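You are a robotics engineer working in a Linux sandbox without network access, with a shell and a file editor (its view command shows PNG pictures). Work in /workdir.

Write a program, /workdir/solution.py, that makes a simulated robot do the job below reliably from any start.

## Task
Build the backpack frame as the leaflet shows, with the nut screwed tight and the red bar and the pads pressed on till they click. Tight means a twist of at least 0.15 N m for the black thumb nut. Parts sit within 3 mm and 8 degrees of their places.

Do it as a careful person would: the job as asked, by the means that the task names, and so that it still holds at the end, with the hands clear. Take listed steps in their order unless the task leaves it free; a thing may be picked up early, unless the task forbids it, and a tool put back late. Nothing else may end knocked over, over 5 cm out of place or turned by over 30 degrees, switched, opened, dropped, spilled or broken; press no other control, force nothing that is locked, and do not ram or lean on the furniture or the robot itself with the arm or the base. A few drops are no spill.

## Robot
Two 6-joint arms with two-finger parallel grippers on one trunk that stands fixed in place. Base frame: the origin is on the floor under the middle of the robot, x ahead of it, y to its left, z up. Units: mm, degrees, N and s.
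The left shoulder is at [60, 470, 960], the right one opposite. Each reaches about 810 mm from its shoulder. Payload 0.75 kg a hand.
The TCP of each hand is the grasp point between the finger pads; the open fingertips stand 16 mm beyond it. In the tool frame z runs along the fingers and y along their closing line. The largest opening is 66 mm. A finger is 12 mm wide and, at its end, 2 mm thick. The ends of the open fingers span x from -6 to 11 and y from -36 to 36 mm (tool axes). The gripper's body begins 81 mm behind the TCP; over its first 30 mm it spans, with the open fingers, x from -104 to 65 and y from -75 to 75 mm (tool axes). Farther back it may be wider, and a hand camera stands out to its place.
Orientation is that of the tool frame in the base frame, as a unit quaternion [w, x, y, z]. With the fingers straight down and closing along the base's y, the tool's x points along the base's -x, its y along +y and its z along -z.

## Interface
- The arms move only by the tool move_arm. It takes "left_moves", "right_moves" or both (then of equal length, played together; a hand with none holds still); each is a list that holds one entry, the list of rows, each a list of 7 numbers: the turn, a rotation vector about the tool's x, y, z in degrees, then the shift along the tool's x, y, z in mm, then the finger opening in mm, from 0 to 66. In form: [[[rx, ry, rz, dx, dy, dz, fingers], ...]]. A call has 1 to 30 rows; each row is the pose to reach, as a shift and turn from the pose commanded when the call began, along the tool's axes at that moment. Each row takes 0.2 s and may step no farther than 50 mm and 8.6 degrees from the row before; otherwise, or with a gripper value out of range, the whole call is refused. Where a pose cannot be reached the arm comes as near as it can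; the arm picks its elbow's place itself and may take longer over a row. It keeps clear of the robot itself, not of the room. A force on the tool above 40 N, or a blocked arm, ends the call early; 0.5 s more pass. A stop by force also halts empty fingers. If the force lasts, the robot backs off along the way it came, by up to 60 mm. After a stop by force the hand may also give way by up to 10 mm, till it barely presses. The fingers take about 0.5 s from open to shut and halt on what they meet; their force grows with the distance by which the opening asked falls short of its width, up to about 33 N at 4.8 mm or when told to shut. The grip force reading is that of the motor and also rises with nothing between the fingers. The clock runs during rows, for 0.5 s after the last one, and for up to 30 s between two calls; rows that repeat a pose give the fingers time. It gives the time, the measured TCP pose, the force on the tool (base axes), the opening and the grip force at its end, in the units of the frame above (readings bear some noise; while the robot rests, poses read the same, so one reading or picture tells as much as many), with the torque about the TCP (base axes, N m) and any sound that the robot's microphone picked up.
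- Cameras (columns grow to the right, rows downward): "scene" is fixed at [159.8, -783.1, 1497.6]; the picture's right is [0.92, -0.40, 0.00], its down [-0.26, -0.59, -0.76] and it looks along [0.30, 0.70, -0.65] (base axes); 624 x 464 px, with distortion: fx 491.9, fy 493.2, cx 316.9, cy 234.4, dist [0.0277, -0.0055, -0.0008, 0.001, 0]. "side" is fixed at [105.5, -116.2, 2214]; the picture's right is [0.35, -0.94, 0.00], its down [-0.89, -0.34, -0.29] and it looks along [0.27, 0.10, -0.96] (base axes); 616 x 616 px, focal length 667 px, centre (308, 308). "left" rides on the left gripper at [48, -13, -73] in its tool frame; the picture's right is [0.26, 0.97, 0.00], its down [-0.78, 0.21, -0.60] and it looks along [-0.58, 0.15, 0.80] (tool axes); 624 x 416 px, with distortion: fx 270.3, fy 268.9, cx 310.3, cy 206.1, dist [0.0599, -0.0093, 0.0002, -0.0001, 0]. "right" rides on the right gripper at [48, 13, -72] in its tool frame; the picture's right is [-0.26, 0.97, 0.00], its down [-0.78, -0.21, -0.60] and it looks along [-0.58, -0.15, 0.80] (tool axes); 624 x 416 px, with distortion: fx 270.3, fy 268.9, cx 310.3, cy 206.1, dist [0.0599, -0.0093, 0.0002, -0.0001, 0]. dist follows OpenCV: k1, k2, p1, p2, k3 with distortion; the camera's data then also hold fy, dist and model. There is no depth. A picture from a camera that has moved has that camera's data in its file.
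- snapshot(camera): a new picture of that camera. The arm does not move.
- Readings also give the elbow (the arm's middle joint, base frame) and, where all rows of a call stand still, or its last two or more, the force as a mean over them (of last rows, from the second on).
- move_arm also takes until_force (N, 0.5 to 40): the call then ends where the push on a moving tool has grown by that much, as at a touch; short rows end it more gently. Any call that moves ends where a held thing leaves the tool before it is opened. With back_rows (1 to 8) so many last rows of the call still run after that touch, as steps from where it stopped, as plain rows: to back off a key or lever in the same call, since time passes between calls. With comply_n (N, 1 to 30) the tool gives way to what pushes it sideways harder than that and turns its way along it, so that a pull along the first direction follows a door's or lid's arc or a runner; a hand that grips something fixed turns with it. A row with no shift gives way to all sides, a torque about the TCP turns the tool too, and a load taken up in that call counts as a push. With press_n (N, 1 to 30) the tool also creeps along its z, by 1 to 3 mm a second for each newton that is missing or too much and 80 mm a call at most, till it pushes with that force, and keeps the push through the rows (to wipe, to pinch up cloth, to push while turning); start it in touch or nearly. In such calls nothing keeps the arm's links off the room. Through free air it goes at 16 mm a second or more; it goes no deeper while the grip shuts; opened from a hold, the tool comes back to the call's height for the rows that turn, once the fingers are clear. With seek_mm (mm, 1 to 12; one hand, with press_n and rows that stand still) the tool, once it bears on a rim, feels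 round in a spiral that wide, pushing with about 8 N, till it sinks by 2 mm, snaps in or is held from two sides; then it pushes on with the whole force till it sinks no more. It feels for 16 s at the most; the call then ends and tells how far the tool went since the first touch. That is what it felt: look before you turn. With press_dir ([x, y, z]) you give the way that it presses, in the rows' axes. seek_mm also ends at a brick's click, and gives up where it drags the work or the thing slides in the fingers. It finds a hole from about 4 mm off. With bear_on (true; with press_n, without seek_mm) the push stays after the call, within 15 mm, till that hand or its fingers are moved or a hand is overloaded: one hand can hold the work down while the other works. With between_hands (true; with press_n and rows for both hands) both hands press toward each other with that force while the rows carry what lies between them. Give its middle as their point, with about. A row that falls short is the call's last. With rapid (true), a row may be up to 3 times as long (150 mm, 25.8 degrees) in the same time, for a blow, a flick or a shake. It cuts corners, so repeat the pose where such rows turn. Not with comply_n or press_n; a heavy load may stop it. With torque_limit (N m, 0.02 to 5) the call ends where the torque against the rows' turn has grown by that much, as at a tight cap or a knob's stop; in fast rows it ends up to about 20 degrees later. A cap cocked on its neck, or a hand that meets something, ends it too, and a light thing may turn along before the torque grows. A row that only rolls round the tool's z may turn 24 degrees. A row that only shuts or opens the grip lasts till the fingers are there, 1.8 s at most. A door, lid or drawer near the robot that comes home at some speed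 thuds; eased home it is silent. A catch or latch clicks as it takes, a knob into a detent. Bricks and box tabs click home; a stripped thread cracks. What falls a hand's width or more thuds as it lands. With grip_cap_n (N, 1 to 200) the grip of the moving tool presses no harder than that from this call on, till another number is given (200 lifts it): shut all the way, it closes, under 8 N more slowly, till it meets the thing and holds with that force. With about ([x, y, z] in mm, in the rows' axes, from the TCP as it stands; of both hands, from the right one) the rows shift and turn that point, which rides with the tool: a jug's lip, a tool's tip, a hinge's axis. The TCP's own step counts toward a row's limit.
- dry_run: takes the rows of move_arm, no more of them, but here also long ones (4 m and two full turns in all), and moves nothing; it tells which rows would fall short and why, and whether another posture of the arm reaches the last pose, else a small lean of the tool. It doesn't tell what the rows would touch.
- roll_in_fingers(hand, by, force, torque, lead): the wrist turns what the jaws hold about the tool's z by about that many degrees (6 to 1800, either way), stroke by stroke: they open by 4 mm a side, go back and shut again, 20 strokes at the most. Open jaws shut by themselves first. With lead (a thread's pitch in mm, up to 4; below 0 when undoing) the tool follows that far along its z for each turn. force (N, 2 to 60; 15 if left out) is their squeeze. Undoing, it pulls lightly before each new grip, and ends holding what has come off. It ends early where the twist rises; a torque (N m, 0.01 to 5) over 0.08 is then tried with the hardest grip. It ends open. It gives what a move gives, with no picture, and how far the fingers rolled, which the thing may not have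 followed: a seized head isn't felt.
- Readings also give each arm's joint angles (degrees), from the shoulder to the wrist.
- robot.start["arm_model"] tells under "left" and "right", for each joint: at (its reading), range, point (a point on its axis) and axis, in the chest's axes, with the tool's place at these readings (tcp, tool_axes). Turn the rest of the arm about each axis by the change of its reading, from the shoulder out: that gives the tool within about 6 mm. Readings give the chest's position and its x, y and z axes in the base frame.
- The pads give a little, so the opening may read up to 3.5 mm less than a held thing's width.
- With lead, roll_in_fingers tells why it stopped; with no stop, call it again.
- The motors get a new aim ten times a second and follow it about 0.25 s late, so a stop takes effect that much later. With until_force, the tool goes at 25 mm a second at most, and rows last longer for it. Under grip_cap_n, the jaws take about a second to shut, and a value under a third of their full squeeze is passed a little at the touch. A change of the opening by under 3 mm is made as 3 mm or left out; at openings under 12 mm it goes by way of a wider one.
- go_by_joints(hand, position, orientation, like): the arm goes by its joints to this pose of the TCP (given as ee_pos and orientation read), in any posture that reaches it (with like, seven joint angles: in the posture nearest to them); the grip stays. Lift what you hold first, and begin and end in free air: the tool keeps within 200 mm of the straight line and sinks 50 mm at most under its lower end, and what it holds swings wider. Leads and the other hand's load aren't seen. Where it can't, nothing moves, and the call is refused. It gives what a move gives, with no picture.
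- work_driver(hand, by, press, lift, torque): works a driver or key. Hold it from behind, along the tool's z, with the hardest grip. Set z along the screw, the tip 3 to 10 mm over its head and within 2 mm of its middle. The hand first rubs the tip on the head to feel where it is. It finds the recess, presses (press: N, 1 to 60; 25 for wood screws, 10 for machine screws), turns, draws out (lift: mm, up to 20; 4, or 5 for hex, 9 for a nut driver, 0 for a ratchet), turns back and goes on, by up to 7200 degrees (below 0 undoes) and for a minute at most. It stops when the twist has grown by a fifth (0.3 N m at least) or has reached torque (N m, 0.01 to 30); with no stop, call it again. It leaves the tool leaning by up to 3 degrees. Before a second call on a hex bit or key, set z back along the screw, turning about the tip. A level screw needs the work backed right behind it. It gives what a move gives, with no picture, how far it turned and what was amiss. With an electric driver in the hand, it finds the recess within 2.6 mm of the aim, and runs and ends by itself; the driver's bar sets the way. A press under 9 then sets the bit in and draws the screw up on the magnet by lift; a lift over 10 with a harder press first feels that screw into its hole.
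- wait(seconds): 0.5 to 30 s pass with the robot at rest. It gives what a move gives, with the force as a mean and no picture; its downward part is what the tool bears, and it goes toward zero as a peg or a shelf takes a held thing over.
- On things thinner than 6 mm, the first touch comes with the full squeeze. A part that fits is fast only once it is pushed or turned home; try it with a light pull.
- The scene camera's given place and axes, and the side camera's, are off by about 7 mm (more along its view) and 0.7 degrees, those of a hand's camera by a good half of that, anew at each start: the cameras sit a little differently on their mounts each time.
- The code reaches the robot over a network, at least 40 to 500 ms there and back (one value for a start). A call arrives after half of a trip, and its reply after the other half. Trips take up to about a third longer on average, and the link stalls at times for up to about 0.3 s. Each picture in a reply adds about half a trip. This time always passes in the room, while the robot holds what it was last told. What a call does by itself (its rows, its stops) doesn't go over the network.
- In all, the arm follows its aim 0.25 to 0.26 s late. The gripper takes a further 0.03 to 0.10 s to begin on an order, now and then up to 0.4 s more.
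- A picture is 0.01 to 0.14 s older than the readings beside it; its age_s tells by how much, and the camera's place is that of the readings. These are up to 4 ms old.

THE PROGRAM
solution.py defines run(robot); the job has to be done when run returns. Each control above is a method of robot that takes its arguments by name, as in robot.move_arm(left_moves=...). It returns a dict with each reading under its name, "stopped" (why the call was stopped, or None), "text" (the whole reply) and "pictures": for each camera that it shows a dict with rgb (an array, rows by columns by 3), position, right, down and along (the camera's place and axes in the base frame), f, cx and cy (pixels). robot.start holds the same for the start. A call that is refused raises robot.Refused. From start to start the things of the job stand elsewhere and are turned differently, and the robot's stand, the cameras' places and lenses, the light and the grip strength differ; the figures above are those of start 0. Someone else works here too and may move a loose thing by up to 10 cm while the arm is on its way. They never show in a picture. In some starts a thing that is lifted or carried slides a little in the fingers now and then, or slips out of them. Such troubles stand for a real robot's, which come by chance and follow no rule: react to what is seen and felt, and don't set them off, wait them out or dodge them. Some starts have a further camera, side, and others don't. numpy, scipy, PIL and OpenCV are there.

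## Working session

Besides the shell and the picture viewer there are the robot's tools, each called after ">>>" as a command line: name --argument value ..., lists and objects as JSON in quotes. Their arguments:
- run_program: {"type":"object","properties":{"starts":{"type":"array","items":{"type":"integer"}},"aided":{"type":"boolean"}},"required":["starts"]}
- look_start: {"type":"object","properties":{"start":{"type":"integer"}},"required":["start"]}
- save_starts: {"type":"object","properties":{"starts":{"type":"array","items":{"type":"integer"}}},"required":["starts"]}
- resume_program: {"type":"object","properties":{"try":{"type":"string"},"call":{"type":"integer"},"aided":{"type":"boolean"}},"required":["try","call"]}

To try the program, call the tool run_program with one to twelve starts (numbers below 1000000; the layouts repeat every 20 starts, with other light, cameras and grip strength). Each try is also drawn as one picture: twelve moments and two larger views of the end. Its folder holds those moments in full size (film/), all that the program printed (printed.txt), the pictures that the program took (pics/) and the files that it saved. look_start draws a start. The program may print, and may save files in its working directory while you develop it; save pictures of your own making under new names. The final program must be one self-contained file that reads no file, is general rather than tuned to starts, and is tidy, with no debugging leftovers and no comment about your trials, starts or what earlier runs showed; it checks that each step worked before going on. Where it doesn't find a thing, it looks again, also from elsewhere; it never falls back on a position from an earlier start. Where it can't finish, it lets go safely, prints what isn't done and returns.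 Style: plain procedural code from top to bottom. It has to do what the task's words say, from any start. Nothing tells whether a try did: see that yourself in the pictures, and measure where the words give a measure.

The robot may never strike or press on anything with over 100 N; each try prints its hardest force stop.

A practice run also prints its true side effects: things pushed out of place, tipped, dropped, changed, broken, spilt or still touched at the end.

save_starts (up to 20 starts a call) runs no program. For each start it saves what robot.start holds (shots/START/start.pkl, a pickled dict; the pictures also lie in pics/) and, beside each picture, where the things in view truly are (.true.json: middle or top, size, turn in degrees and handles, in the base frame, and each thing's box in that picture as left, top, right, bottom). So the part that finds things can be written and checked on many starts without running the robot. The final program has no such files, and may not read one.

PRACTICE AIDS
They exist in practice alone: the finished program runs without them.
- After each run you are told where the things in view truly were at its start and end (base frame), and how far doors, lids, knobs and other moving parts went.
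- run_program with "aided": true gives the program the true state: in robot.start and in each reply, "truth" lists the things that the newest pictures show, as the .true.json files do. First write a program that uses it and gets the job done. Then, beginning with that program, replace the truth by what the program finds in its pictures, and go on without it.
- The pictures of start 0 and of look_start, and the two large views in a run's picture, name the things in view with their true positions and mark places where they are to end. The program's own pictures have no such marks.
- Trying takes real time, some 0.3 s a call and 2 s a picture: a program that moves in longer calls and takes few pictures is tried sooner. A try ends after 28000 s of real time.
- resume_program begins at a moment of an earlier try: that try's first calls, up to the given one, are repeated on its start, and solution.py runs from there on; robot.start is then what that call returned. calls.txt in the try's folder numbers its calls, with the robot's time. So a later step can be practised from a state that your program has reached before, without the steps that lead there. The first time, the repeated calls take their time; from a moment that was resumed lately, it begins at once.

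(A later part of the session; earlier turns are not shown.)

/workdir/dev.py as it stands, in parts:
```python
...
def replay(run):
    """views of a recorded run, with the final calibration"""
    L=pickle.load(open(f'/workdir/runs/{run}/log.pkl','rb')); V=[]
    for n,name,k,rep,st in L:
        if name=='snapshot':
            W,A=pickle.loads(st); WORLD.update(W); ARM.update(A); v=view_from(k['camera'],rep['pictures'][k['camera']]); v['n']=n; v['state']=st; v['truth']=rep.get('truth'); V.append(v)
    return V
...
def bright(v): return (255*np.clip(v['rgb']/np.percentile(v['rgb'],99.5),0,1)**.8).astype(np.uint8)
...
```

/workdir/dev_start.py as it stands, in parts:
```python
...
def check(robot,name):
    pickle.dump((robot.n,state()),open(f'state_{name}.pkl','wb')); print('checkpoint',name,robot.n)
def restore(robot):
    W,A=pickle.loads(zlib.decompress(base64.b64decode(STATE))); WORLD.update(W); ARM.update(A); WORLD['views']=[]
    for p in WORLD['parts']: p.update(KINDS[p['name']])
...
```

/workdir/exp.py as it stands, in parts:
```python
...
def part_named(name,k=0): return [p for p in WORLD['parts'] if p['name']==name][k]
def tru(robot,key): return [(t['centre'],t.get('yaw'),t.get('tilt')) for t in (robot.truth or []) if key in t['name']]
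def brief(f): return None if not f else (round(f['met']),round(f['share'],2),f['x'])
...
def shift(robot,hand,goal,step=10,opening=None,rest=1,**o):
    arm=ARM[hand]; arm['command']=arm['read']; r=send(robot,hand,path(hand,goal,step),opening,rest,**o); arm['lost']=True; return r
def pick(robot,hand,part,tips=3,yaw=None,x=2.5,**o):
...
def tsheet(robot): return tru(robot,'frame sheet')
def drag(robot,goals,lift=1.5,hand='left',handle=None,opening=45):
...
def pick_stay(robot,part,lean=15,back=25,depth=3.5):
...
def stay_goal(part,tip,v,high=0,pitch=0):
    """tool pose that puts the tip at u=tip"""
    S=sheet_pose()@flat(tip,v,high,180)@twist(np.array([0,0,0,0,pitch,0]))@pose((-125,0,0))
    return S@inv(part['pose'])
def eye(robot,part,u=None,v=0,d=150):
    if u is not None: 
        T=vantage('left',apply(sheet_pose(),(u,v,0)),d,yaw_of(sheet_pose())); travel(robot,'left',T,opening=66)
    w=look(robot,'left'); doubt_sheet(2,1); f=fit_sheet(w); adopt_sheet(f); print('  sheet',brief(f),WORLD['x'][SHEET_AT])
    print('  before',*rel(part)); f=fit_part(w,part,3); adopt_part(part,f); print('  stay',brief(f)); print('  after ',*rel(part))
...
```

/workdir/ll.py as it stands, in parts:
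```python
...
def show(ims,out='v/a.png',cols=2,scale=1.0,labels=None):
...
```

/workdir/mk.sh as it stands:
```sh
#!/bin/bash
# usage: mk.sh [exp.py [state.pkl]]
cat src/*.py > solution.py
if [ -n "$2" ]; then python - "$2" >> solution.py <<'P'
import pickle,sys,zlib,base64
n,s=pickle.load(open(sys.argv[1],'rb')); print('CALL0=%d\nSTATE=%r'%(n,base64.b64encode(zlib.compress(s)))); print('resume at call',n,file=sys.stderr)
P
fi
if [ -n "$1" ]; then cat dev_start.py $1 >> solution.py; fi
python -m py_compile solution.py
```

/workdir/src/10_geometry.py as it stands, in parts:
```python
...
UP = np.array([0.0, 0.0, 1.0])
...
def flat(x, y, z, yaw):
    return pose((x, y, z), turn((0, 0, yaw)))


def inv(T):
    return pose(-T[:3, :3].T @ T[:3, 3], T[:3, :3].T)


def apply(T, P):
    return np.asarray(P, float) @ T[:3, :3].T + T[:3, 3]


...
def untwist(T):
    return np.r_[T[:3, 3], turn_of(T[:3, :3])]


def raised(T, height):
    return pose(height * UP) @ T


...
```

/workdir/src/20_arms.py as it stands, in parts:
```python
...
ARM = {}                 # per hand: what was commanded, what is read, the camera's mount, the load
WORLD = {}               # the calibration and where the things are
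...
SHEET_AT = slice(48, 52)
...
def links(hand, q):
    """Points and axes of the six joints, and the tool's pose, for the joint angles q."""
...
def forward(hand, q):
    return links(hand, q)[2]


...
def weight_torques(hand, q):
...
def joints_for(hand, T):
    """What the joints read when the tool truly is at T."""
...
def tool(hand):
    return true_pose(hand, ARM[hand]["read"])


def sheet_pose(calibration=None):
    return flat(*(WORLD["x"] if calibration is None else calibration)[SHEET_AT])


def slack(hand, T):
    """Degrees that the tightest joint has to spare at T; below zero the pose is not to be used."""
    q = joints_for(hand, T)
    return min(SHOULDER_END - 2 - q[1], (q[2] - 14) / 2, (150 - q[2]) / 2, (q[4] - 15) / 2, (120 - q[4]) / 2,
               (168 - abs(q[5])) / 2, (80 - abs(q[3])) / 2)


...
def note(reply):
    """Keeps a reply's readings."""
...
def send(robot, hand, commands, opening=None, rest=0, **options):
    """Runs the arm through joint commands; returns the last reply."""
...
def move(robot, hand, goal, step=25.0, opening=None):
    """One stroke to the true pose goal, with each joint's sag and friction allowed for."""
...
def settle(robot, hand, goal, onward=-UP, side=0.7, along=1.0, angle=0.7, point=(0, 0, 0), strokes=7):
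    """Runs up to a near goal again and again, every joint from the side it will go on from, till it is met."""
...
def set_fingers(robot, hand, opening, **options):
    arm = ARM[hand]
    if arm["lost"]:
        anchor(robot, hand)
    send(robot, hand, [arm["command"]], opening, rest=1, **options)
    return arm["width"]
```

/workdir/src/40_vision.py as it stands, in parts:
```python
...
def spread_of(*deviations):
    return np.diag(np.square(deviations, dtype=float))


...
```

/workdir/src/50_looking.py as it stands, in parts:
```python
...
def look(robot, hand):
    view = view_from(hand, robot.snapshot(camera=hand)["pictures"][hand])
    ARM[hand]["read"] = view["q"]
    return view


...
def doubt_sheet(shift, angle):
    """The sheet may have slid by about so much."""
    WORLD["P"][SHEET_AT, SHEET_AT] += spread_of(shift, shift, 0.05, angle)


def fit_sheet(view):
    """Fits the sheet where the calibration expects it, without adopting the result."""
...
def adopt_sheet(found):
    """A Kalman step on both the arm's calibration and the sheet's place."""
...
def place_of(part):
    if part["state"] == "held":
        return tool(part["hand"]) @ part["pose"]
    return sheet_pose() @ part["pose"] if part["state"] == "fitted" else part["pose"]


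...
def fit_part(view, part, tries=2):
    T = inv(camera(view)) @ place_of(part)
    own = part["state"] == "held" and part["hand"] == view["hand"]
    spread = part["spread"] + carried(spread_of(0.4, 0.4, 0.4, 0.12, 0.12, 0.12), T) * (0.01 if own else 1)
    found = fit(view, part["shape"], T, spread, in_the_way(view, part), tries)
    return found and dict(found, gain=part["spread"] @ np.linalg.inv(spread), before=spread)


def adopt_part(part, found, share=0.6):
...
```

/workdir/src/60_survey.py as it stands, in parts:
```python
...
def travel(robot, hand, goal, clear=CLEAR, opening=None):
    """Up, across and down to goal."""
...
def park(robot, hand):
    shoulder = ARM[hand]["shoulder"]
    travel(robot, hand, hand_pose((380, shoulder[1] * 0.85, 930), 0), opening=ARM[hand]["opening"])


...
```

>>> resume_program --try "012_start18" --call 69 --aided true

```text
start 18: the program ran to its end; ended at 176 s after 36 calls; force stops 0; side effects: none; picture: runs/013_start18/film.png
truly, at the start (base frame, mm): frame stay middle [491.0, -273.0, 761.0], turned 106.0 degrees; frame stay middle [507.0, -331.0, 761.0], turned 106.0 degrees; teal hip plate middle [580.0, 450.0, 758.0], turned -90.0 degrees; red top bar middle [585.0, 365.0, 756.0], turned -90.0 degrees; black thumb nut middle [471.0, 309.0, 752.0], turned 166.0 degrees; shoulder pad middle [448.0, 453.0, 757.0], turned -90.0 degrees; shoulder pad middle [385.0, 453.0, 757.0], turned -90.0 degrees; lumbar pad middle [382.0, 297.0, 756.0], turned 171.0 degrees; pad board middle [520.0, 405.0, 748.0], turned -90.0 degrees; backpack frame sheet middle [520.0, 130.0, 755.0], turned -90.0 degrees; stay board middle [499.0, -303.0, 750.0], turned -74.0 degrees
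truly, at the end (base frame, mm): frame stay middle [382.0, 122.0, 749.0], turned 166.0 degrees; frame stay middle [507.0, -331.0, 761.0], turned 106.0 degrees; teal hip plate middle [580.0, 450.0, 758.0], turned -90.0 degrees; red top bar middle [585.0, 365.0, 756.0], turned -90.0 degrees; black thumb nut middle [471.0, 309.0, 752.0], turned 166.0 degrees; shoulder pad middle [448.0, 453.0, 757.0], turned -90.0 degrees; shoulder pad middle [385.0, 453.0, 757.0], turned -90.0 degrees; lumbar pad middle [382.0, 297.0, 756.0], turned 171.0 degrees; backpack frame sheet middle [438.0, 95.0, 755.0], turned -105.0 degrees; pad board middle [520.0, 405.0, 748.0], turned -90.0 degrees; stay board middle [499.0, -303.0, 750.0], turned -74.0 degrees
89.75  743.65 -104.41]
  before tip [ 46.05 -62.61   7.57] rear [296.04 -62.86  10.26]
  stay (66, np.float64(0.79), array([-1.60,  0.23, -0.63,  0.00, -0.13, -0.07]))
  after  tip [ 47.60 -62.67   7.26] rear [297.59 -63.20   9.38]
checkpoint hover 86
True
  sheet (243, np.float64(1.0), array([ 0.11,  0.06,  0.15,  0.02, -0.03, -0.00])) [ 432.51   89.73  743.66 -104.41]
  before tip [ 35.16 -62.25   4.52] rear [285.14 -62.24   7.50]
  stay (72, np.float64(0.8), array([-0.68, -0.50, -0.13,  0.01,  0.01, -0.19]))
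  after  tip [ 35.71 -61.53   4.32] rear [285.69 -62.38   7.24]
[-5.00 -6.80  2.10]
  sheet (241, np.float64(0.99), array([ 0.07,  0.01,  0.03,  0.01, -0.01, -0.01])) [ 432.49   89.71  743.66 -104.41]
  before tip [ -9.49 -61.08   4.66] rear [240.51 -62.36   5.47]
  stay (80, np.float64(0.84), array([ 0.01, -0.27, -0.58,  0.06, -0.15,  0.05]))
  after  tip [ -9.38 -61.01   4.49] rear [240.62 -62.14   4.79]
   < 93 move_arm None ['right hand out of reach, approached as far as the arm can: row 13 (row 13: the arm would meet the other arm; short by 7.0 mm and 0.0 degrees)']
[-4.40 -7.40  2.00]
  sheet (346, np.float64(1.0), array([-0.06,  0.12, -0.10, -0.02,  0.01, -0.00])) [ 432.65   89.71  743.66 -104.41]
  before tip [-86.04 -63.71   3.57] rear [163.94 -62.62   6.30]
  stay (62, np.float64(0.89), array([-0.04, -0.30,  0.03,  0.02, -0.08,  0.02]))
  after  tip [-86.02 -63.59   3.76] rear [163.97 -62.52   6.13]
[ -6.00 -10.30   1.60]
  sheet (342, np.float64(0.98), array([-0.51,  0.04, -0.11, -0.02,  0.03, -0.04])) [ 432.82   90.11  743.67 -104.45]
  before tip [-135.14  -61.46    2.19] rear [114.83 -61.68   5.76]
  stay (61, np.float64(0.86), array([-0.10, -0.45, -0.01,  0.07,  0.12, -0.07]))
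  after  tip [-135.07  -61.06    1.90] rear [114.89 -61.68   5.97]
[-6.20 -9.60  2.00]
  sheet (348, np.float64(0.97), array([-5.03,  1.00, -0.09, -0.02,  0.03, -0.34])) [ 434.97   94.58  743.68 -104.79]
  before tip [-135.11  -62.35    2.47] rear [114.86 -61.07   5.73]
  stay (65, np.float64(0.89), array([-0.04, -0.41,  0.04,  0.06,  0.03, -0.01]))
  after  tip [-135.09  -62.10    2.42] rear [114.88 -60.97   5.80]
  sheet (351, np.float64(0.98), array([-0.41,  0.02, -0.06, -0.01,  0.02,  0.02])) [ 435.08   94.91  743.69 -104.77]
  before tip [-136.14  -63.42    3.56] rear [113.84 -61.54   5.89]
  stay (69, np.float64(0.94), array([ 0.06, -0.91, -0.56,  0.26, -0.34, -0.13]))
  after  tip [-136.05  -62.63    3.84] rear [113.95 -61.50   4.89]
checkpoint stay1 105
```

```bash
cd /workdir && head -22 runs/013_start18/printed.txt; cat > t.py <<'P'
exec(open('dev.py').read())
V=replay('013_start18'); print([(v['n'],v['hand']) for v in V])
ll.show([bright(v) for v in V],cols=3,scale=0.9)
P
python t.py
```

```text
  look (96, np.float64(0.85), array([-0.84,  4.36, -0.78,  0.02,  0.11,  0.87])) [ 488.33 -273.18  755.58] 15.878087263423632 0.33678841992800923 [([491.0, -273.0, 761.0], 106.0, 90), ([507.0, -331.0, 761.0], 106.0, 90)]
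  look (119, np.float64(0.83), array([-0.45,  0.58,  1.05,  0.07, -0.48,  0.03])) [ 487.94 -272.94  756.55] 15.887395591116322 0.17621805522163841
  settle True
  miss (np.float64(1.2340589074147401), np.float64(0.4113399018904147), np.float64(0.16543753247450688))
  width 8.6 (np.float64(1.0483006190571817), np.float64(0.7903440045470234), np.float64(0.12797908261508292))
3.6073423696201345
  sheet (241, np.float64(1.0), array([ 0.01, -0.08, -0.10, -0.00, -0.00,  0.00])) [ 432.54   89.75  743.65 -104.41]
  before tip [ 46.05 -62.61   7.57] rear [296.04 -62.86  10.26]
  stay (66, np.float64(0.79), array([-1.60,  0.23, -0.63,  0.00, -0.13, -0.07]))
  after  tip [ 47.60 -62.67   7.26] rear [297.59 -63.20   9.38]
checkpoint hover 86
True
  sheet (243, np.float64(1.0), array([ 0.11,  0.06,  0.15,  0.02, -0.03, -0.00])) [ 432.51   89.73  743.66 -104.41]
  before tip [ 35.16 -62.25   4.52] rear [285.14 -62.24   7.50]
  stay (72, np.float64(0.8), array([-0.68, -0.50, -0.13,  0.01,  0.01, -0.19]))
  after  tip [ 35.71 -61.53   4.32] rear [285.69 -62.38   7.24]
[-5.00 -6.80  2.10]
  sheet (241, np.float64(0.99), array([ 0.07,  0.01,  0.03,  0.01, -0.01, -0.01])) [ 432.49   89.71  743.66 -104.41]
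  before tip [ -9.49 -61.08   4.66] rear [240.51 -62.36   5.47]
  stay (80, np.float64(0.84), array([ 0.01, -0.27, -0.58,  0.06, -0.15,  0.05]))
  after  tip [ -9.38 -61.01   4.49] rear [240.62 -62.14   4.79]
   < 93 move_arm None ['right hand out of reach, approached as far as the arm can: row 13 (row 13: the arm would meet the other arm; short by 7.0 mm and 0.0 degrees)']
[(71, 'right'), (73, 'right'), (86, 'left'), (90, 'left'), (92, 'left'), (97, 'left'), (100, 'left'), (102, 'left'), (105, 'left')]
```

View /workdir/v/a.png

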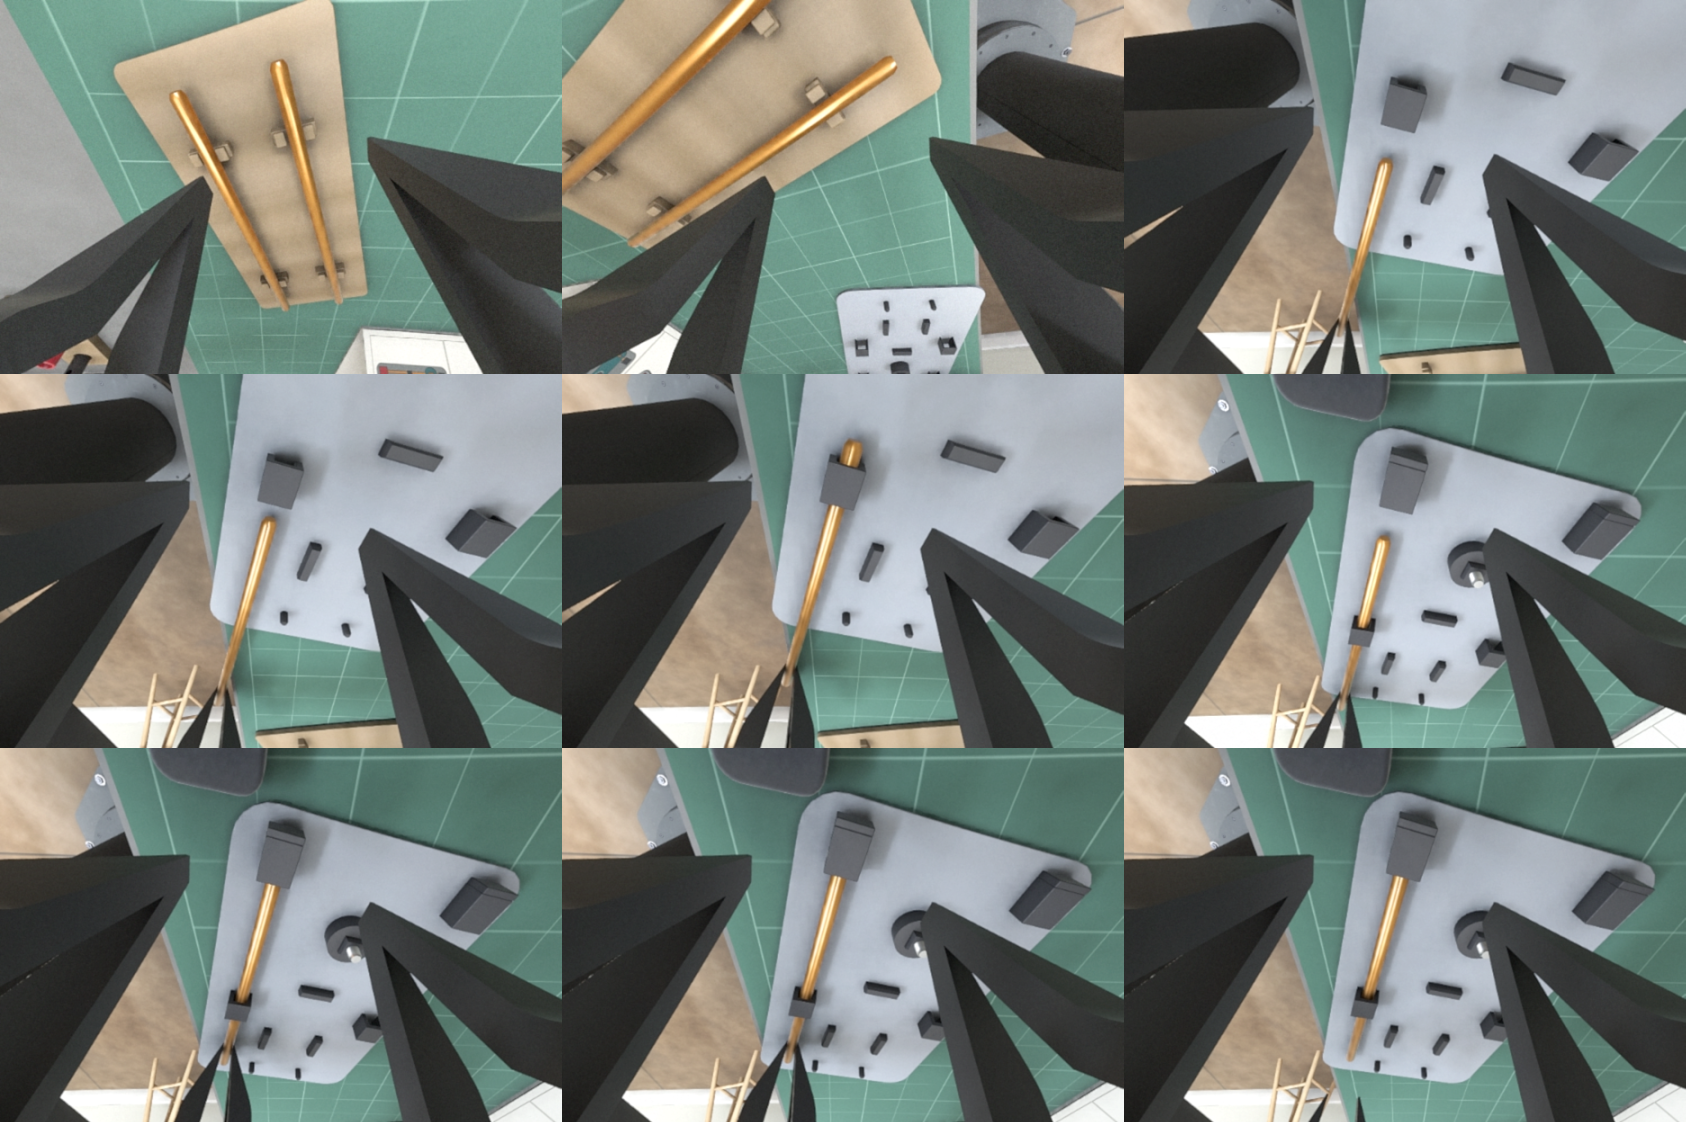

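```bash
cd /workdir && cat >> xlib.py <<'P'
def press(robot,hand,n,rows=5,**o):
    now=tool(hand); d=(inv(forward(hand,ARM[hand]['read']))@forward(hand,joints_for(hand,raised(now,-10))))[:3,3]
    ARM[hand]['command']=ARM[hand]['read']; t=ARM[hand].get('t')
    r=send(robot,hand,[ARM[hand]['read']]*rows,press_n=n,press_dir=(d/np.linalg.norm(d)).tolist(),**o); ARM[hand]['lost']=True
    print('  press',n,o,'t',r['t'],'F',ARM[hand]['force'],'w',ARM[hand]['width'],{k:r[k] for k in r if not k.startswith(('left','right','chest','pictures','text','truth'))}); return r
def where(part,seat): return untwist(inv(sheet_pose()@seat)@place_of(part))
def both(robot,part,seat,hand='left'):
    w=look(robot,hand); doubt_sheet(.5,.3); f=fit_sheet(w); adopt_sheet(f); print('  sheet',brief(f),WORLD['x'][SHEET_AT])
    if part['state']=='held': part['spread']=part['spread']+spread_of(.5,.5,.5,1,1,.5 if part['name']!='nut' else 0)
    f=fit_part(w,part,3); adopt_part(part,f); print('  part',brief(f),'rel',where(part,seat),tru(robot,part['name'].split()[0]),tsheet(robot))
def hover(robot,part,seat,high,hand='left'):
    g=lambda h: raised(sheet_pose()@seat,h)@inv(part['pose'])
    print('  slack',slack(hand,g(0))); travel(robot,hand,g(high+8),clear=815); both(robot,part,seat)
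    print('  settle',settle(robot,hand,g(high),point=part['pose'][:3,3],side=.5),where(part,seat))
    return g
P
cat > exp0.py <<'P'
def main(robot):
    restore(robot); note(robot.start)
    p=part_named('stay',1); pick_stay(robot,p); V=62
    G=stay_goal(p,45,V,4,0.4); print(slack('right',G),slack('right',stay_goal(p,-141,V,0,0.4))); travel(robot,'right',G,clear=815)
    settle(robot,'right',G); eye(robot,p,-140,V-20)
    on=-sheet_pose()[:3,0]
    G=stay_goal(p,35,V,0,0.4); print(settle(robot,'right',G,onward=on,point=apply(p['pose'],(125,0,5)),side=1))
    G=stay_goal(p,-100,V,0,0.4); move(robot,'right',G,7); print(ARM['right']['force']); eye(robot,p)
    G=stay_goal(p,-140,V,0,0.4); move(robot,'right',G,4); print(ARM['right']['force']); eye(robot,p)
    set_fingers(robot,'right',25); p.update(state='fitted',pose=inv(sheet_pose())@place_of(p)); move(robot,'right',raised(tool('right'),50),8); eye(robot,p)
    park(robot,'right')
    drag(robot,[flat(430,110,743,-125)])
    check(robot,'stay2')
    p=part_named('bar'); pick(robot,'left',p,tips=3)
    seat=flat(122,0,0,90)
    g=hover(robot,p,seat,13); check(robot,'barhover')
    for h in (9,5,2):
        move(robot,'left',g(h),2); print(h,where(p,seat),ARM['left']['force'])
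    both(robot,p,seat)
    for n in (8,15,25,30):
        press(robot,'left',n); print(where(p,seat))
    both(robot,p,seat)
    set_fingers(robot,'left',50); p.update(state='fitted',pose=inv(sheet_pose())@place_of(p)); shift(robot,'left',raised(tool('left'),50),8,66); both(robot,p,seat)
    check(robot,'bar')
P
cat xlib.py exp0.py > exp.py; ./mk.sh exp.py runs/013_start18/state_stay1.pkl
```

```text
resume at call 105
```

>>> resume_program --try "013_start18" --call 105 --aided true

```text
start 18: the program ran to its end; ended at 287 s after 71 calls; force stops 0; side effects: none; picture: runs/014_start18/film.png
truly, at the start (base frame, mm): frame stay middle [491.0, -273.0, 761.0], turned 106.0 degrees; frame stay middle [507.0, -331.0, 761.0], turned 106.0 degrees; teal hip plate middle [580.0, 450.0, 758.0], turned -90.0 degrees; red top bar middle [585.0, 365.0, 756.0], turned -90.0 degrees; black thumb nut middle [471.0, 309.0, 752.0], turned 166.0 degrees; shoulder pad middle [448.0, 453.0, 757.0], turned -90.0 degrees; shoulder pad middle [385.0, 453.0, 757.0], turned -90.0 degrees; lumbar pad middle [382.0, 297.0, 756.0], turned 171.0 degrees; pad board middle [520.0, 405.0, 748.0], turned -90.0 degrees; backpack frame sheet middle [520.0, 130.0, 755.0], turned -90.0 degrees; stay board middle [499.0, -303.0, 750.0], turned -74.0 degrees
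truly, at the end (base frame, mm): frame stay middle [396.0, 141.0, 749.0], turned 147.0 degrees; frame stay middle [500.0, 73.0, 749.0], turned 147.0 degrees; teal hip plate middle [580.0, 450.0, 758.0], turned -90.0 degrees; red top bar middle [374.0, -4.0, 752.0], turned -124.0 degrees; black thumb nut middle [471.0, 309.0, 752.0], turned 166.0 degrees; shoulder pad middle [448.0, 453.0, 757.0], turned -90.0 degrees; shoulder pad middle [385.0, 453.0, 757.0], turned -90.0 degrees; lumbar pad middle [382.0, 297.0, 756.0], turned 171.0 degrees; backpack frame sheet middle [441.0, 98.0, 755.0], turned -123.0 degrees; stay board middle [499.0, -303.0, 750.0], turned -74.0 degrees; teal cord lock barrel middle [660.0, -595.0, 764.0], turned -90.0 degrees; red cord lock barrel middle [720.0, -595.0, 764.0], turned -90.0 degrees; barrel block middle [720.0, -595.0, 746.0], turned -90.0 degrees; pad board middle [520.0, 405.0, 748.0], turned -90.0 degrees; leaflet middle [821.0, 13.0, 873.0], turned -94.0 degrees
152, np.float64(0.93), array([-0.10, -0.04,  0.11, -0.16,  0.16, -0.05])) rel [-0.04 -0.26 18.71 -0.24  0.15 -0.07] [([365.0, 9.0, 771.0], -124.0, 0), ([382.0, 297.0, 756.0], 171.0, 8), ([660.0, -595.0, 764.0], -90.0, 0), ([720.0, -595.0, 764.0], -90.0, 0), ([720.0, -595.0, 746.0], -90.0, 0)] [([434.0, 109.0, 755.0], -124.0, 0)]
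  settle True [ 0.23 -0.11 13.17 -0.33  0.07 -0.14]
checkpoint barhover 163
9 [ 0.99  1.74 10.46  0.23 -0.11  0.60] [-5.80  9.60  4.60]
5 [-1.21 -0.91  3.37 -0.11  0.14 -0.25] [-0.90  1.30  2.50]
2 [ 1.30 -0.99  2.35  0.12 -0.15  0.01] [-6.60 10.20  1.70]
  sheet (91, np.float64(0.95), array([ 0.25,  0.35,  0.29,  0.02,  0.00,  0.05])) [ 430.67  109.20  743.82 -124.44]
  part (150, np.float64(0.93), array([-0.00,  0.01,  0.11, -0.00, -0.04, -0.05])) rel [ 1.18 -0.26  2.23  0.08 -0.11 -0.12] [([366.0, 7.0, 755.0], -124.0, 0), ([382.0, 297.0, 756.0], 171.0, 8), ([660.0, -595.0, 764.0], -90.0, 0), ([720.0, -595.0, 764.0], -90.0, 0), ([720.0, -595.0, 746.0], -90.0, 0)] [([434.0, 108.0, 755.0], -124.0, 0)]
  press 8 {} t 277.9 F [-6.00  8.70 11.10] w 31.3 {'stopped': None, 't': 277.9}
[ 3.27 -1.25  0.36 -0.08 -0.62 -0.14]
  press 15 {} t 279.5 F [-6.80  9.00 16.60] w 31.3 {'stopped': None, 't': 279.5}
[ 5.95 -2.41  0.10 -0.40 -1.09  0.00]
   < 170 move_arm None ['heard: snap']
  press 25 {} t 281.0 F [-6.90  9.10 24.00] w 31.3 {'stopped': None, 't': 281.0, 'heard': 'snap'}
[10.07 -3.95 -1.22 -0.55 -2.01  0.34]
  press 30 {} t 282.6 F [-9.80 14.30 30.00] w 31.0 {'stopped': None, 't': 282.6}
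[14.87 -5.53 -1.75 -1.04 -3.03  0.33]
  sheet (8, np.float64(0.11), array([-0.00, -0.06, -0.03, -0.00, -0.00,  0.00])) [ 430.67  109.20  743.82 -124.44]
  part (146, np.float64(0.94), array([-0.62,  0.25,  0.79,  0.97,  3.03,  0.11])) rel [14.77 -4.96 -0.96 -0.05  0.04  0.42] [([374.0, -4.0, 752.0], -124.0, 0), ([382.0, 297.0, 756.0], 171.0, 8), ([660.0, -595.0, 764.0], -90.0, 0), ([720.0, -595.0, 764.0], -90.0, 0), ([720.0, -595.0, 746.0], -90.0, 0)] [([441.0, 98.0, 755.0], -123.0, 0)]
  sheet (9, np.float64(0.06), array([ 0.11, -1.48, -0.30, -0.07, -0.02, -0.55])) [ 430.67  109.20  743.82 -124.44]
  part (143, np.float64(0.92), array([ 0.38,  0.72, -0.21, -0.03,  0.07, -0.00])) rel [14.73 -5.79 -0.22 -0.29  0.06  0.41] [([374.0, -4.0, 752.0], -124.0, 0), ([382.0, 297.0, 756.0], 171.0, 8), ([660.0, -595.0, 764.0], -90.0, 0), ([720.0, -595.0, 764.0], -90.0, 0), ([720.0, -595.0, 746.0], -90.0, 0)] [([441.0, 98.0, 755.0], -123.0, 0)]
checkpoint bar 176
```

```bash
cd /workdir && cat runs/014_start18/printed.txt | cut -c1-260
```

```text
  look (99, np.float64(0.88), array([-0.20,  3.80, -2.19,  0.02,  0.31,  1.19])) [ 504.49 -330.97  754.97] 15.84684439028785 0.8085520755470299 [([382.0, 122.0, 749.0], 166.0, 90), ([507.0, -331.0, 761.0], 106.0, 90)]
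  look (107, np.float64(0.94), array([ 0.26,  0.59,  1.91,  0.02, -1.05,  0.20])) [ 504.56 -330.54  756.74] 16.023614737934537 0.2134152248816641
  settle True
  miss (np.float64(0.9425524442490295), np.float64(0.3481674761744671), np.float64(0.18360320563549215))
  width 8.6 (np.float64(1.2609025567806893), np.float64(0.3153244471782273), np.float64(0.28845936998972066))
9.512191637427986 2.7578381481866643
  sheet (332, np.float64(0.98), array([ 0.46, -0.41,  0.14,  0.02, -0.01, -0.14])) [ 434.58   94.60  743.71 -104.92]
  before tip [ 45.11  61.10   6.87] rear [ 295.09   62.64    9.25]
  stay (39, np.float64(0.93), array([-0.61,  0.39,  0.42,  0.00, -0.22, -0.06]))
  after  tip [ 45.69  60.91   7.73] rear [ 295.68   62.21    9.13]
True
[-8.80 -8.50  2.20]
  sheet (343, np.float64(0.99), array([-0.02,  0.48,  0.10,  0.02,  0.01,  0.03])) [ 435.02   94.47  743.73 -104.90]
  before tip [-99.53  60.20   4.61] rear [ 150.46   61.52    6.37]
  stay (66, np.float64(0.9), array([-0.67, -0.89,  0.20,  0.00, -0.10, -0.08]))
  after  tip [-98.92  61.01   4.94] rear [ 151.07   61.89    6.19]
[-11.50 -13.70   2.50]
  sheet (333, np.float64(0.97), array([-1.19,  0.43,  0.09,  0.01,  0.02,  0.21])) [ 435.72   95.44  743.75 -104.69]
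  before tip [-136.67   62.54    2.90] rear [ 113.31   61.95    5.98]
  stay (59, np.float64(0.85), array([-0.06, -0.79,  0.15,  0.02, -0.07, -0.06]))
  after  tip [-136.62   63.14    3.12] rear [ 113.36   62.16    5.88]
  sheet (338, np.float64(0.98), array([-0.07,  0.03, -0.06,  0.01,  0.01, -0.01])) [ 435.74   95.50  743.75 -104.70]
  before tip [-137.11   64.49    2.65] rear [ 112.85   61.70    5.79]
  stay (61, np.float64(0.86), array([ 0.05,  0.12, -0.40, -0.05, -0.06,  0.30]))
  after  tip [-137.08   63.82    2.48] rear [ 112.90   62.28    5.47]
  sheet (360, np.float64(0.96), array([ 0.15, -0.10,  0.03, -0.01,  0.02, -0.02])) True [ 435.60   95.35  743.78 -104.71] [([439.0, 95.0, 755.0], -105.0, 0)]
  miss (np.float64(1.1119617414382212), np.float64(0.7583427471359983), np.float64(0.14877179568338544))
  width 19.4
  miss (np.float64(1.3793369063268717), np.float64(1.3792123065593387), np.float64(0.6923366595656001)) [-5.50  3.50  0.10] 19.4
  expect [ 430.80  109.32  743.78 -124.32]
  sheet (356, np.float64(0.95), array([ 0.13,  0.04,  0.07,  0.01,  0.03, -0.20])) True [ 430.70  109.16  743.81 -124.52] [([434.0, 109.0, 755.0], -124.0, 0)]
checkpoint stay2 146
  look bar (154, np.float64(0.98), array([ 1.57, -0.51, -1.96, -0.05, -0.15, -0.01])) [ 581.93  365.69  747.44] -0.0533869058910124 0.21773913701599965
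  look bar (156, np.float64(0.98), array([ 0.09,  0.26, -0.15,  0.31, -0.06, -0.01])) [ 582.01  365.94  747.29] -0.06714496189022456 0.09783959965882938
  settle True
  miss (np.float64(0.9971053068047915), np.float64(-0.2636101158514066), np.float64(0.28734248408113944))
  width 31.3
  before [ 3.65  0.53 18.84 -0.13  0.03 -0.17]
  in hand (156, np.float64(0.96), array([ 1.52, -1.39,  0.42, -0.36, -0.15, -0.01])) [ 2.13 -0.86 18.42] [ 0.00  0.00 -1.00] w 31.3
  slack 12.304774744322998
  sheet (92, np.float64(0.92), array([-0.17, -0.45, -0.10,  0.01,  0.02,  0.04])) [ 430.61  109.50  743.80 -124.50]
  part (152, np.float64(0.93), array([-0.10, -0.04,  0.11, -0.16,  0.16, -0.05])) rel [-0.04 -0.26 18.71 -0.24  0.15 -0.07] [([365.0, 9.0, 771.0], -124.0, 0), ([382.0, 297.0, 756.0], 171.0, 8), ([660.0, -595.0, 764.0], -90.0, 0), ([720.0, -595.0, 764.0], -90.0
  settle True [ 0.23 -0.11 13.17 -0.33  0.07 -0.14]
checkpoint barhover 163
9 [ 0.99  1.74 10.46  0.23 -0.11  0.60] [-5.80  9.60  4.60]
5 [-1.21 -0.91  3.37 -0.11  0.14 -0.25] [-0.90  1.30  2.50]
2 [ 1.30 -0.99  2.35  0.12 -0.15  0.01] [-6.60 10.20  1.70]
  sheet (91, np.float64(0.95), array([ 0.25,  0.35,  0.29,  0.02,  0.00,  0.05])) [ 430.67  109.20  743.82 -124.44]
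  part (150, np.float64(0.93), array([-0.00,  0.01,  0.11, -0.00, -0.04, -0.05])) rel [ 1.18 -0.26  2.23  0.08 -0.11 -0.12] [([366.0, 7.0, 755.0], -124.0, 0), ([382.0, 297.0, 756.0], 171.0, 8), ([660.0, -595.0, 764.0], -90.0, 0), ([720.0, -595.0, 764.0], -90.0
  press 8 {} t 277.9 F [-6.00  8.70 11.10] w 31.3 {'stopped': None, 't': 277.9}
[ 3.27 -1.25  0.36 -0.08 -0.62 -0.14]
  press 15 {} t 279.5 F [-6.80  9.00 16.60] w 31.3 {'stopped': None, 't': 279.5}
[ 5.95 -2.41  0.10 -0.40 -1.09  0.00]
   < 170 move_arm None ['heard: snap']
  press 25 {} t 281.0 F [-6.90  9.10 24.00] w 31.3 {'stopped': None, 't': 281.0, 'heard': 'snap'}
[10.07 -3.95 -1.22 -0.55 -2.01  0.34]
  press 30 {} t 282.6 F [-9.80 14.30 30.00] w 31.0 {'stopped': None, 't': 282.6}
[14.87 -5.53 -1.75 -1.04 -3.03  0.33]
  sheet (8, np.float64(0.11), array([-0.00, -0.06, -0.03, -0.00, -0.00,  0.00])) [ 430.67  109.20  743.82 -124.44]
  part (146, np.float64(0.94), array([-0.62,  0.25,  0.79,  0.97,  3.03,  0.11])) rel [14.77 -4.96 -0.96 -0.05  0.04  0.42] [([374.0, -4.0, 752.0], -124.0, 0), ([382.0, 297.0, 756.0], 171.0, 8), ([660.0, -595.0, 764.0], -90.0, 0), ([720.0, -595.0, 764.0], -90.
  sheet (9, np.float64(0.06), array([ 0.11, -1.48, -0.30, -0.07, -0.02, -0.55])) [ 430.67  109.20  743.82 -124.44]
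  part (143, np.float64(0.92), array([ 0.38,  0.72, -0.21, -0.03,  0.07, -0.00])) rel [14.73 -5.79 -0.22 -0.29  0.06  0.41] [([374.0, -4.0, 752.0], -124.0, 0), ([382.0, 297.0, 756.0], 171.0, 8), ([660.0, -595.0, 764.0], -90.0, 0), ([720.0, -595.0, 764.0], -90.
checkpoint bar 176
```

```bash
cd /workdir && cat >> xlib.py <<'P'
def torques(hand,q,F,M=np.zeros(3)):
    P,A,T=links(hand,q); return (np.cross(A,T[:3,3]-P)@F)/1000+A@M
def go_on(robot,hand,start,goal,n=4,extra=np.zeros(6),**o):
    q0,q1=joints_for(hand,start),joints_for(hand,goal); c=ARM[hand]['command']
    return send(robot,hand,[c+t*(q1-q0+extra) for t in np.arange(1,n+1)/n],rest=1,**o)
def tell(hand,r,tag=''):
    a=ARM[hand]; print('  ',tag,'err',a['command']-a['read'],'tau',-torques(hand,a['read'],a['force'],np.array(r[hand+'_wrist_torque'])),'F',a['force'],r.get('heard'))
P
cat > exp0.py <<'P'
def main(robot):
    restore(robot); note(robot.start); h='left'; p=part_named('bar'); seat=flat(122,0,0,90)
    g=lambda z: raised(sheet_pose()@seat,z)@inv(p['pose'])
    print(where(p,seat),ARM[h]['way'],ARM[h]['read'],weight_torques(h,ARM[h]['read']),joints_for(h,g(0))-joints_for(h,g(13))); tell(h,robot.start)
    r=go_on(robot,h,g(13),g(8),3); tell(h,r); print(where(p,seat))
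    r=go_on(robot,h,g(8),g(2),3); tell(h,r); print(where(p,seat))
    r=go_on(robot,h,g(2),g(0),3); tell(h,r); print(where(p,seat))
    t=torques(h,ARM[h]['read'],-UP); print(t)
    for i in range(8):
        r=go_on(robot,h,g(0),g(0),2,4*t*np.array([0,.08,.2,.6,.6,0])); tell(h,r); print(where(p,seat))
        if ARM[h]['force'][2]>33: break
    both(robot,p,seat)
    for i in range(i+1):
        r=go_on(robot,h,g(0),g(0),2,-4*t*np.array([0,.08,.2,.6,.6,0])); tell(h,r); print(where(p,seat))
    set_fingers(robot,'left',50); p.update(state='fitted',pose=inv(sheet_pose())@place_of(p)); move(robot,'left',raised(tool('left'),50),8,66); both(robot,p,seat)
    check(robot,'bar')
P
cat xlib.py exp0.py > exp.py; ./mk.sh exp.py runs/014_start18/state_barhover.pkl
```

```text
resume at call 163
```

>>> resume_program --try "014_start18" --call 163 --aided true

```text
start 18: the program ran to its end; ended at 299 s after 23 calls; force stops 0; side effects: none; picture: runs/015_start18/film.png
truly, at the start (base frame, mm): frame stay middle [491.0, -273.0, 761.0], turned 106.0 degrees; frame stay middle [507.0, -331.0, 761.0], turned 106.0 degrees; teal hip plate middle [580.0, 450.0, 758.0], turned -90.0 degrees; red top bar middle [585.0, 365.0, 756.0], turned -90.0 degrees; black thumb nut middle [471.0, 309.0, 752.0], turned 166.0 degrees; shoulder pad middle [448.0, 453.0, 757.0], turned -90.0 degrees; shoulder pad middle [385.0, 453.0, 757.0], turned -90.0 degrees; lumbar pad middle [382.0, 297.0, 756.0], turned 171.0 degrees; pad board middle [520.0, 405.0, 748.0], turned -90.0 degrees; backpack frame sheet middle [520.0, 130.0, 755.0], turned -90.0 degrees; stay board middle [499.0, -303.0, 750.0], turned -74.0 degrees
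truly, at the end (base frame, mm): frame stay middle [387.0, 150.0, 749.0], turned 146.0 degrees; frame stay middle [490.0, 79.0, 749.0], turned 146.0 degrees; teal hip plate middle [580.0, 450.0, 758.0], turned -90.0 degrees; red top bar middle [363.0, 5.0, 752.0], turned -124.0 degrees; black thumb nut middle [471.0, 309.0, 752.0], turned 166.0 degrees; shoulder pad middle [448.0, 453.0, 757.0], turned -90.0 degrees; shoulder pad middle [385.0, 453.0, 757.0], turned -90.0 degrees; lumbar pad middle [382.0, 297.0, 756.0], turned 171.0 degrees; backpack frame sheet middle [432.0, 106.0, 755.0], turned -124.0 degrees; stay board middle [499.0, -303.0, 750.0], turned -74.0 degrees; teal cord lock barrel middle [660.0, -595.0, 764.0], turned -90.0 degrees; red cord lock barrel middle [720.0, -595.0, 764.0], turned -90.0 degrees; pad board middle [520.0, 405.0, 748.0], turned -90.0 degrees; barrel block middle [720.0, -595.0, 746.0], turned -90.0 degrees; leaflet middle [821.0, 13.0, 873.0], turned -94.0 degrees
  1.08  0.69  0.11  0.57  0.18] tau [  0.05  10.78   7.55   0.02   1.87   0.02] F [ 5.40 -8.50 16.20] None
[-0.51  0.54 -0.09 -0.10 -0.22  0.34]
   < 174 move_arm None ['heard: snap']
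    err [ 0.17  1.26  0.74  0.11  0.75  0.06] tau [  0.30  11.47   8.46   0.03   2.39   0.01] F [  6.40 -10.80  16.50] snap
[-0.84  0.67 -0.89 -0.10 -0.22  0.23]
  sheet (89, np.float64(0.94), array([-1.22, -0.58,  0.09,  0.01,  0.03, -0.21])) [ 430.82  110.53  743.82 -124.73]
  part (150, np.float64(0.93), array([-0.02, -0.01,  0.35,  0.05,  0.17, -0.13])) rel [ 0.64  0.21 -0.68 -0.01 -0.03  0.25] [([365.0, 10.0, 752.0], -124.0, 0), ([382.0, 297.0, 756.0], 171.0, 8), ([660.0, -595.0, 764.0], -90.0, 0), ([720.0, -595.0, 764.0], -90.0, 0), ([720.0, -595.0, 746.0], -90.0, 0)] [([434.0, 110.0, 755.0], -125.0, 0)]
    err [ 0.17  0.84  1.00  0.10  0.18 -0.04] tau [ 0.45  8.58  3.90  0.14 -0.03  0.01] F [-2.10  1.70 15.60] None
[-0.07 -0.16 -0.61  0.09  0.25  0.22]
    err [ 0.16  0.68  0.74  0.10  0.18 -0.05] tau [-0.31  9.26  5.70 -0.00  0.98  0.01] F [ 3.20 -3.90 15.00] None
[-0.13 -0.08 -0.61  0.09  0.25  0.22]
    err [ 0.16  0.37  0.77  0.09 -0.12 -0.04] tau [ 0.25  9.14  6.22  0.27  1.42  0.04] F [ 3.90 -6.90 14.00] None
[-0.17 -0.06 -0.59  0.16  0.39  0.22]
    err [ 0.16  0.32  0.29  0.10  0.16 -0.05] tau [-0.07  9.08  6.18 -0.12  1.37 -0.02] F [ 4.50 -6.60 14.00] None
[-0.13 -0.08 -0.61  0.09  0.25  0.22]
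    err [ 0.16  0.02  0.32  0.10 -0.15 -0.04] tau [-0.19  3.16  0.10 -0.12 -1.10 -0.01] F [-3.70  6.30  7.70] None
[-0.17 -0.06 -0.59  0.16  0.39  0.22]
    err [ 0.16 -0.16  0.10  0.10 -0.17 -0.04] tau [ 0.29  2.85 -0.29  0.06 -1.41  0.00] F [-4.80  6.40  7.70] None
[-0.17 -0.06 -0.59  0.16  0.39  0.22]
    err [ 0.16 -0.34 -0.12  0.10 -0.18 -0.04] tau [ 0.05  2.38 -0.76 -0.00 -1.61 -0.01] F [-5.00  7.50  7.20] None
[-0.17 -0.06 -0.59  0.16  0.39  0.22]
    err [ 0.15 -0.53 -0.32  0.10 -0.21 -0.05] tau [ 0.61  1.87 -0.45  0.32 -1.23  0.05] F [-4.30  4.40  5.60] None
[-0.09 -0.00 -0.59  0.16  0.39  0.22]
  sheet (157, np.float64(0.93), array([ 4.66,  0.42, -0.00,  0.00, -0.11,  0.19])) [ 429.05  107.34  743.95 -124.51]
  part (133, np.float64(0.9), array([ 0.55, -1.34,  0.77,  0.26, -0.44,  0.02])) rel [-0.15 -0.10 -1.01  0.64  0.08  0.17] [([363.0, 5.0, 752.0], -124.0, 0), ([382.0, 297.0, 756.0], 171.0, 8), ([660.0, -595.0, 764.0], -90.0, 0), ([720.0, -595.0, 764.0], -90.0, 0), ([720.0, -595.0, 746.0], -90.0, 0)] [([432.0, 106.0, 755.0], -124.0, 0)]
checkpoint bar 186
```

```bash
cd /workdir && cat runs/015_start18/printed.txt | cut -c1-200
```

```text
[ 0.28 -0.19 13.07 -0.33  0.07 -0.14] [ 1.00  1.00  1.00  1.00 -1.00 -1.00] [-56.87  64.61  48.17   0.08  65.59 -26.63] [-0.00  9.28  3.58 -0.02  0.06 -0.00] [ 0.00  1.29  0.11  0.00 -1.40 -0.01]
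    err [ 0.08 -0.54 -0.09  0.48 -0.12 -0.53] tau [-0.52  1.36  0.67 -0.12 -0.13  0.02] F [ 1.00  0.10  2.70] None
    err [ 0.08 -0.61 -0.06  0.38 -0.32 -0.24] tau [ 0.47  0.52 -0.70  0.18 -0.96 -0.02] F [-2.80  2.80  2.60] None
[-0.37  0.40  7.59 -0.15  0.25  0.12]
    err [ 0.09 -0.43 -0.46  0.30  0.15 -0.08] tau [-0.21  0.55 -0.58 -0.02 -0.79  0.03] F [-1.70  3.20  2.40] None
[-0.23  0.51  1.34 -0.18 -0.00  0.23]
    err [ 0.08 -0.35 -0.36  0.30 -0.03 -0.10] tau [ 0.63  1.67  0.24  0.25 -0.60  0.00] F [-2.20  1.30  4.10] None
[-0.01  0.54  0.64 -0.18 -0.00  0.23]
[ 0.00  0.56  0.28 -0.00  0.01 -0.00]
    err [ 0.08 -0.21 -0.08  0.30 -0.04 -0.10] tau [ 0.24  3.77  2.02  0.13  0.02  0.03] F [ 0.20 -1.20  6.80] None
[ 0.13  0.51  0.54 -0.18 -0.00  0.23]
    err [ 0.19 -0.06  0.18 -0.06 -0.02  0.06] tau [-0.14  4.27  1.09  0.05 -0.83 -0.02] F [-2.40  4.20  9.20] None
[ 0.32  0.61  0.43  0.12 -0.15  0.12]
    err [ 0.17  0.05  0.54  0.02 -0.16 -0.12] tau [ 0.57  5.68  2.67  0.10 -0.12 -0.01] F [-1.20  0.00 10.50] None
[ 0.28  0.60  0.45  0.08 -0.04  0.01]
    err [ 0.13  0.46  0.28  0.13  0.36 -0.34] tau [ 0.66  5.38  2.05  0.15 -0.42 -0.04] F [-2.70  2.10 10.50] None
[ 0.14  0.64  0.31 -0.10 -0.22 -0.13]
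    err [ 0.14  0.56  0.64  0.11  0.15  0.15] tau [ 0.45  6.80  2.76  0.18 -0.39  0.01] F [-2.50  2.30 13.00] None
[-0.17  0.70  0.24 -0.03 -0.08  0.34]
    err [ 0.15  0.87  0.58  0.12  0.48  0.15] tau [  0.77  10.69   7.30   0.30   1.67   0.04] F [ 3.90 -8.60 16.40] None
[-0.20  0.62  0.11 -0.10 -0.22  0.34]
    err [ 0.17  1.08  0.69  0.11  0.57  0.18] tau [  0.05  10.78   7.55   0.02   1.87   0.02] F [ 5.40 -8.50 16.20] None
[-0.51  0.54 -0.09 -0.10 -0.22  0.34]
   < 174 move_arm None ['heard: snap']
    err [ 0.17  1.26  0.74  0.11  0.75  0.06] tau [  0.30  11.47   8.46   0.03   2.39   0.01] F [  6.40 -10.80  16.50] snap
[-0.84  0.67 -0.89 -0.10 -0.22  0.23]
  sheet (89, np.float64(0.94), array([-1.22, -0.58,  0.09,  0.01,  0.03, -0.21])) [ 430.82  110.53  743.82 -124.73]
  part (150, np.float64(0.93), array([-0.02, -0.01,  0.35,  0.05,  0.17, -0.13])) rel [ 0.64  0.21 -0.68 -0.01 -0.03  0.25] [([365.0, 10.0, 752.0], -124.0, 0), ([382.0, 297.0, 756.0], 171.0, 8), ([660
    err [ 0.17  0.84  1.00  0.10  0.18 -0.04] tau [ 0.45  8.58  3.90  0.14 -0.03  0.01] F [-2.10  1.70 15.60] None
[-0.07 -0.16 -0.61  0.09  0.25  0.22]
    err [ 0.16  0.68  0.74  0.10  0.18 -0.05] tau [-0.31  9.26  5.70 -0.00  0.98  0.01] F [ 3.20 -3.90 15.00] None
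[-0.13 -0.08 -0.61  0.09  0.25  0.22]
    err [ 0.16  0.37  0.77  0.09 -0.12 -0.04] tau [ 0.25  9.14  6.22  0.27  1.42  0.04] F [ 3.90 -6.90 14.00] None
[-0.17 -0.06 -0.59  0.16  0.39  0.22]
    err [ 0.16  0.32  0.29  0.10  0.16 -0.05] tau [-0.07  9.08  6.18 -0.12  1.37 -0.02] F [ 4.50 -6.60 14.00] None
[-0.13 -0.08 -0.61  0.09  0.25  0.22]
    err [ 0.16  0.02  0.32  0.10 -0.15 -0.04] tau [-0.19  3.16  0.10 -0.12 -1.10 -0.01] F [-3.70  6.30  7.70] None
[-0.17 -0.06 -0.59  0.16  0.39  0.22]
    err [ 0.16 -0.16  0.10  0.10 -0.17 -0.04] tau [ 0.29  2.85 -0.29  0.06 -1.41  0.00] F [-4.80  6.40  7.70] None
[-0.17 -0.06 -0.59  0.16  0.39  0.22]
    err [ 0.16 -0.34 -0.12  0.10 -0.18 -0.04] tau [ 0.05  2.38 -0.76 -0.00 -1.61 -0.01] F [-5.00  7.50  7.20] None
[-0.17 -0.06 -0.59  0.16  0.39  0.22]
    err [ 0.15 -0.53 -0.32  0.10 -0.21 -0.05] tau [ 0.61  1.87 -0.45  0.32 -1.23  0.05] F [-4.30  4.40  5.60] None
[-0.09 -0.00 -0.59  0.16  0.39  0.22]
  sheet (157, np.float64(0.93), array([ 4.66,  0.42, -0.00,  0.00, -0.11,  0.19])) [ 429.05  107.34  743.95 -124.51]
  part (133, np.float64(0.9), array([ 0.55, -1.34,  0.77,  0.26, -0.44,  0.02])) rel [-0.15 -0.10 -1.01  0.64  0.08  0.17] [([363.0, 5.0, 752.0], -124.0, 0), ([382.0, 297.0, 756.0], 171.0, 8), ([660.0
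checkpoint bar 186
```

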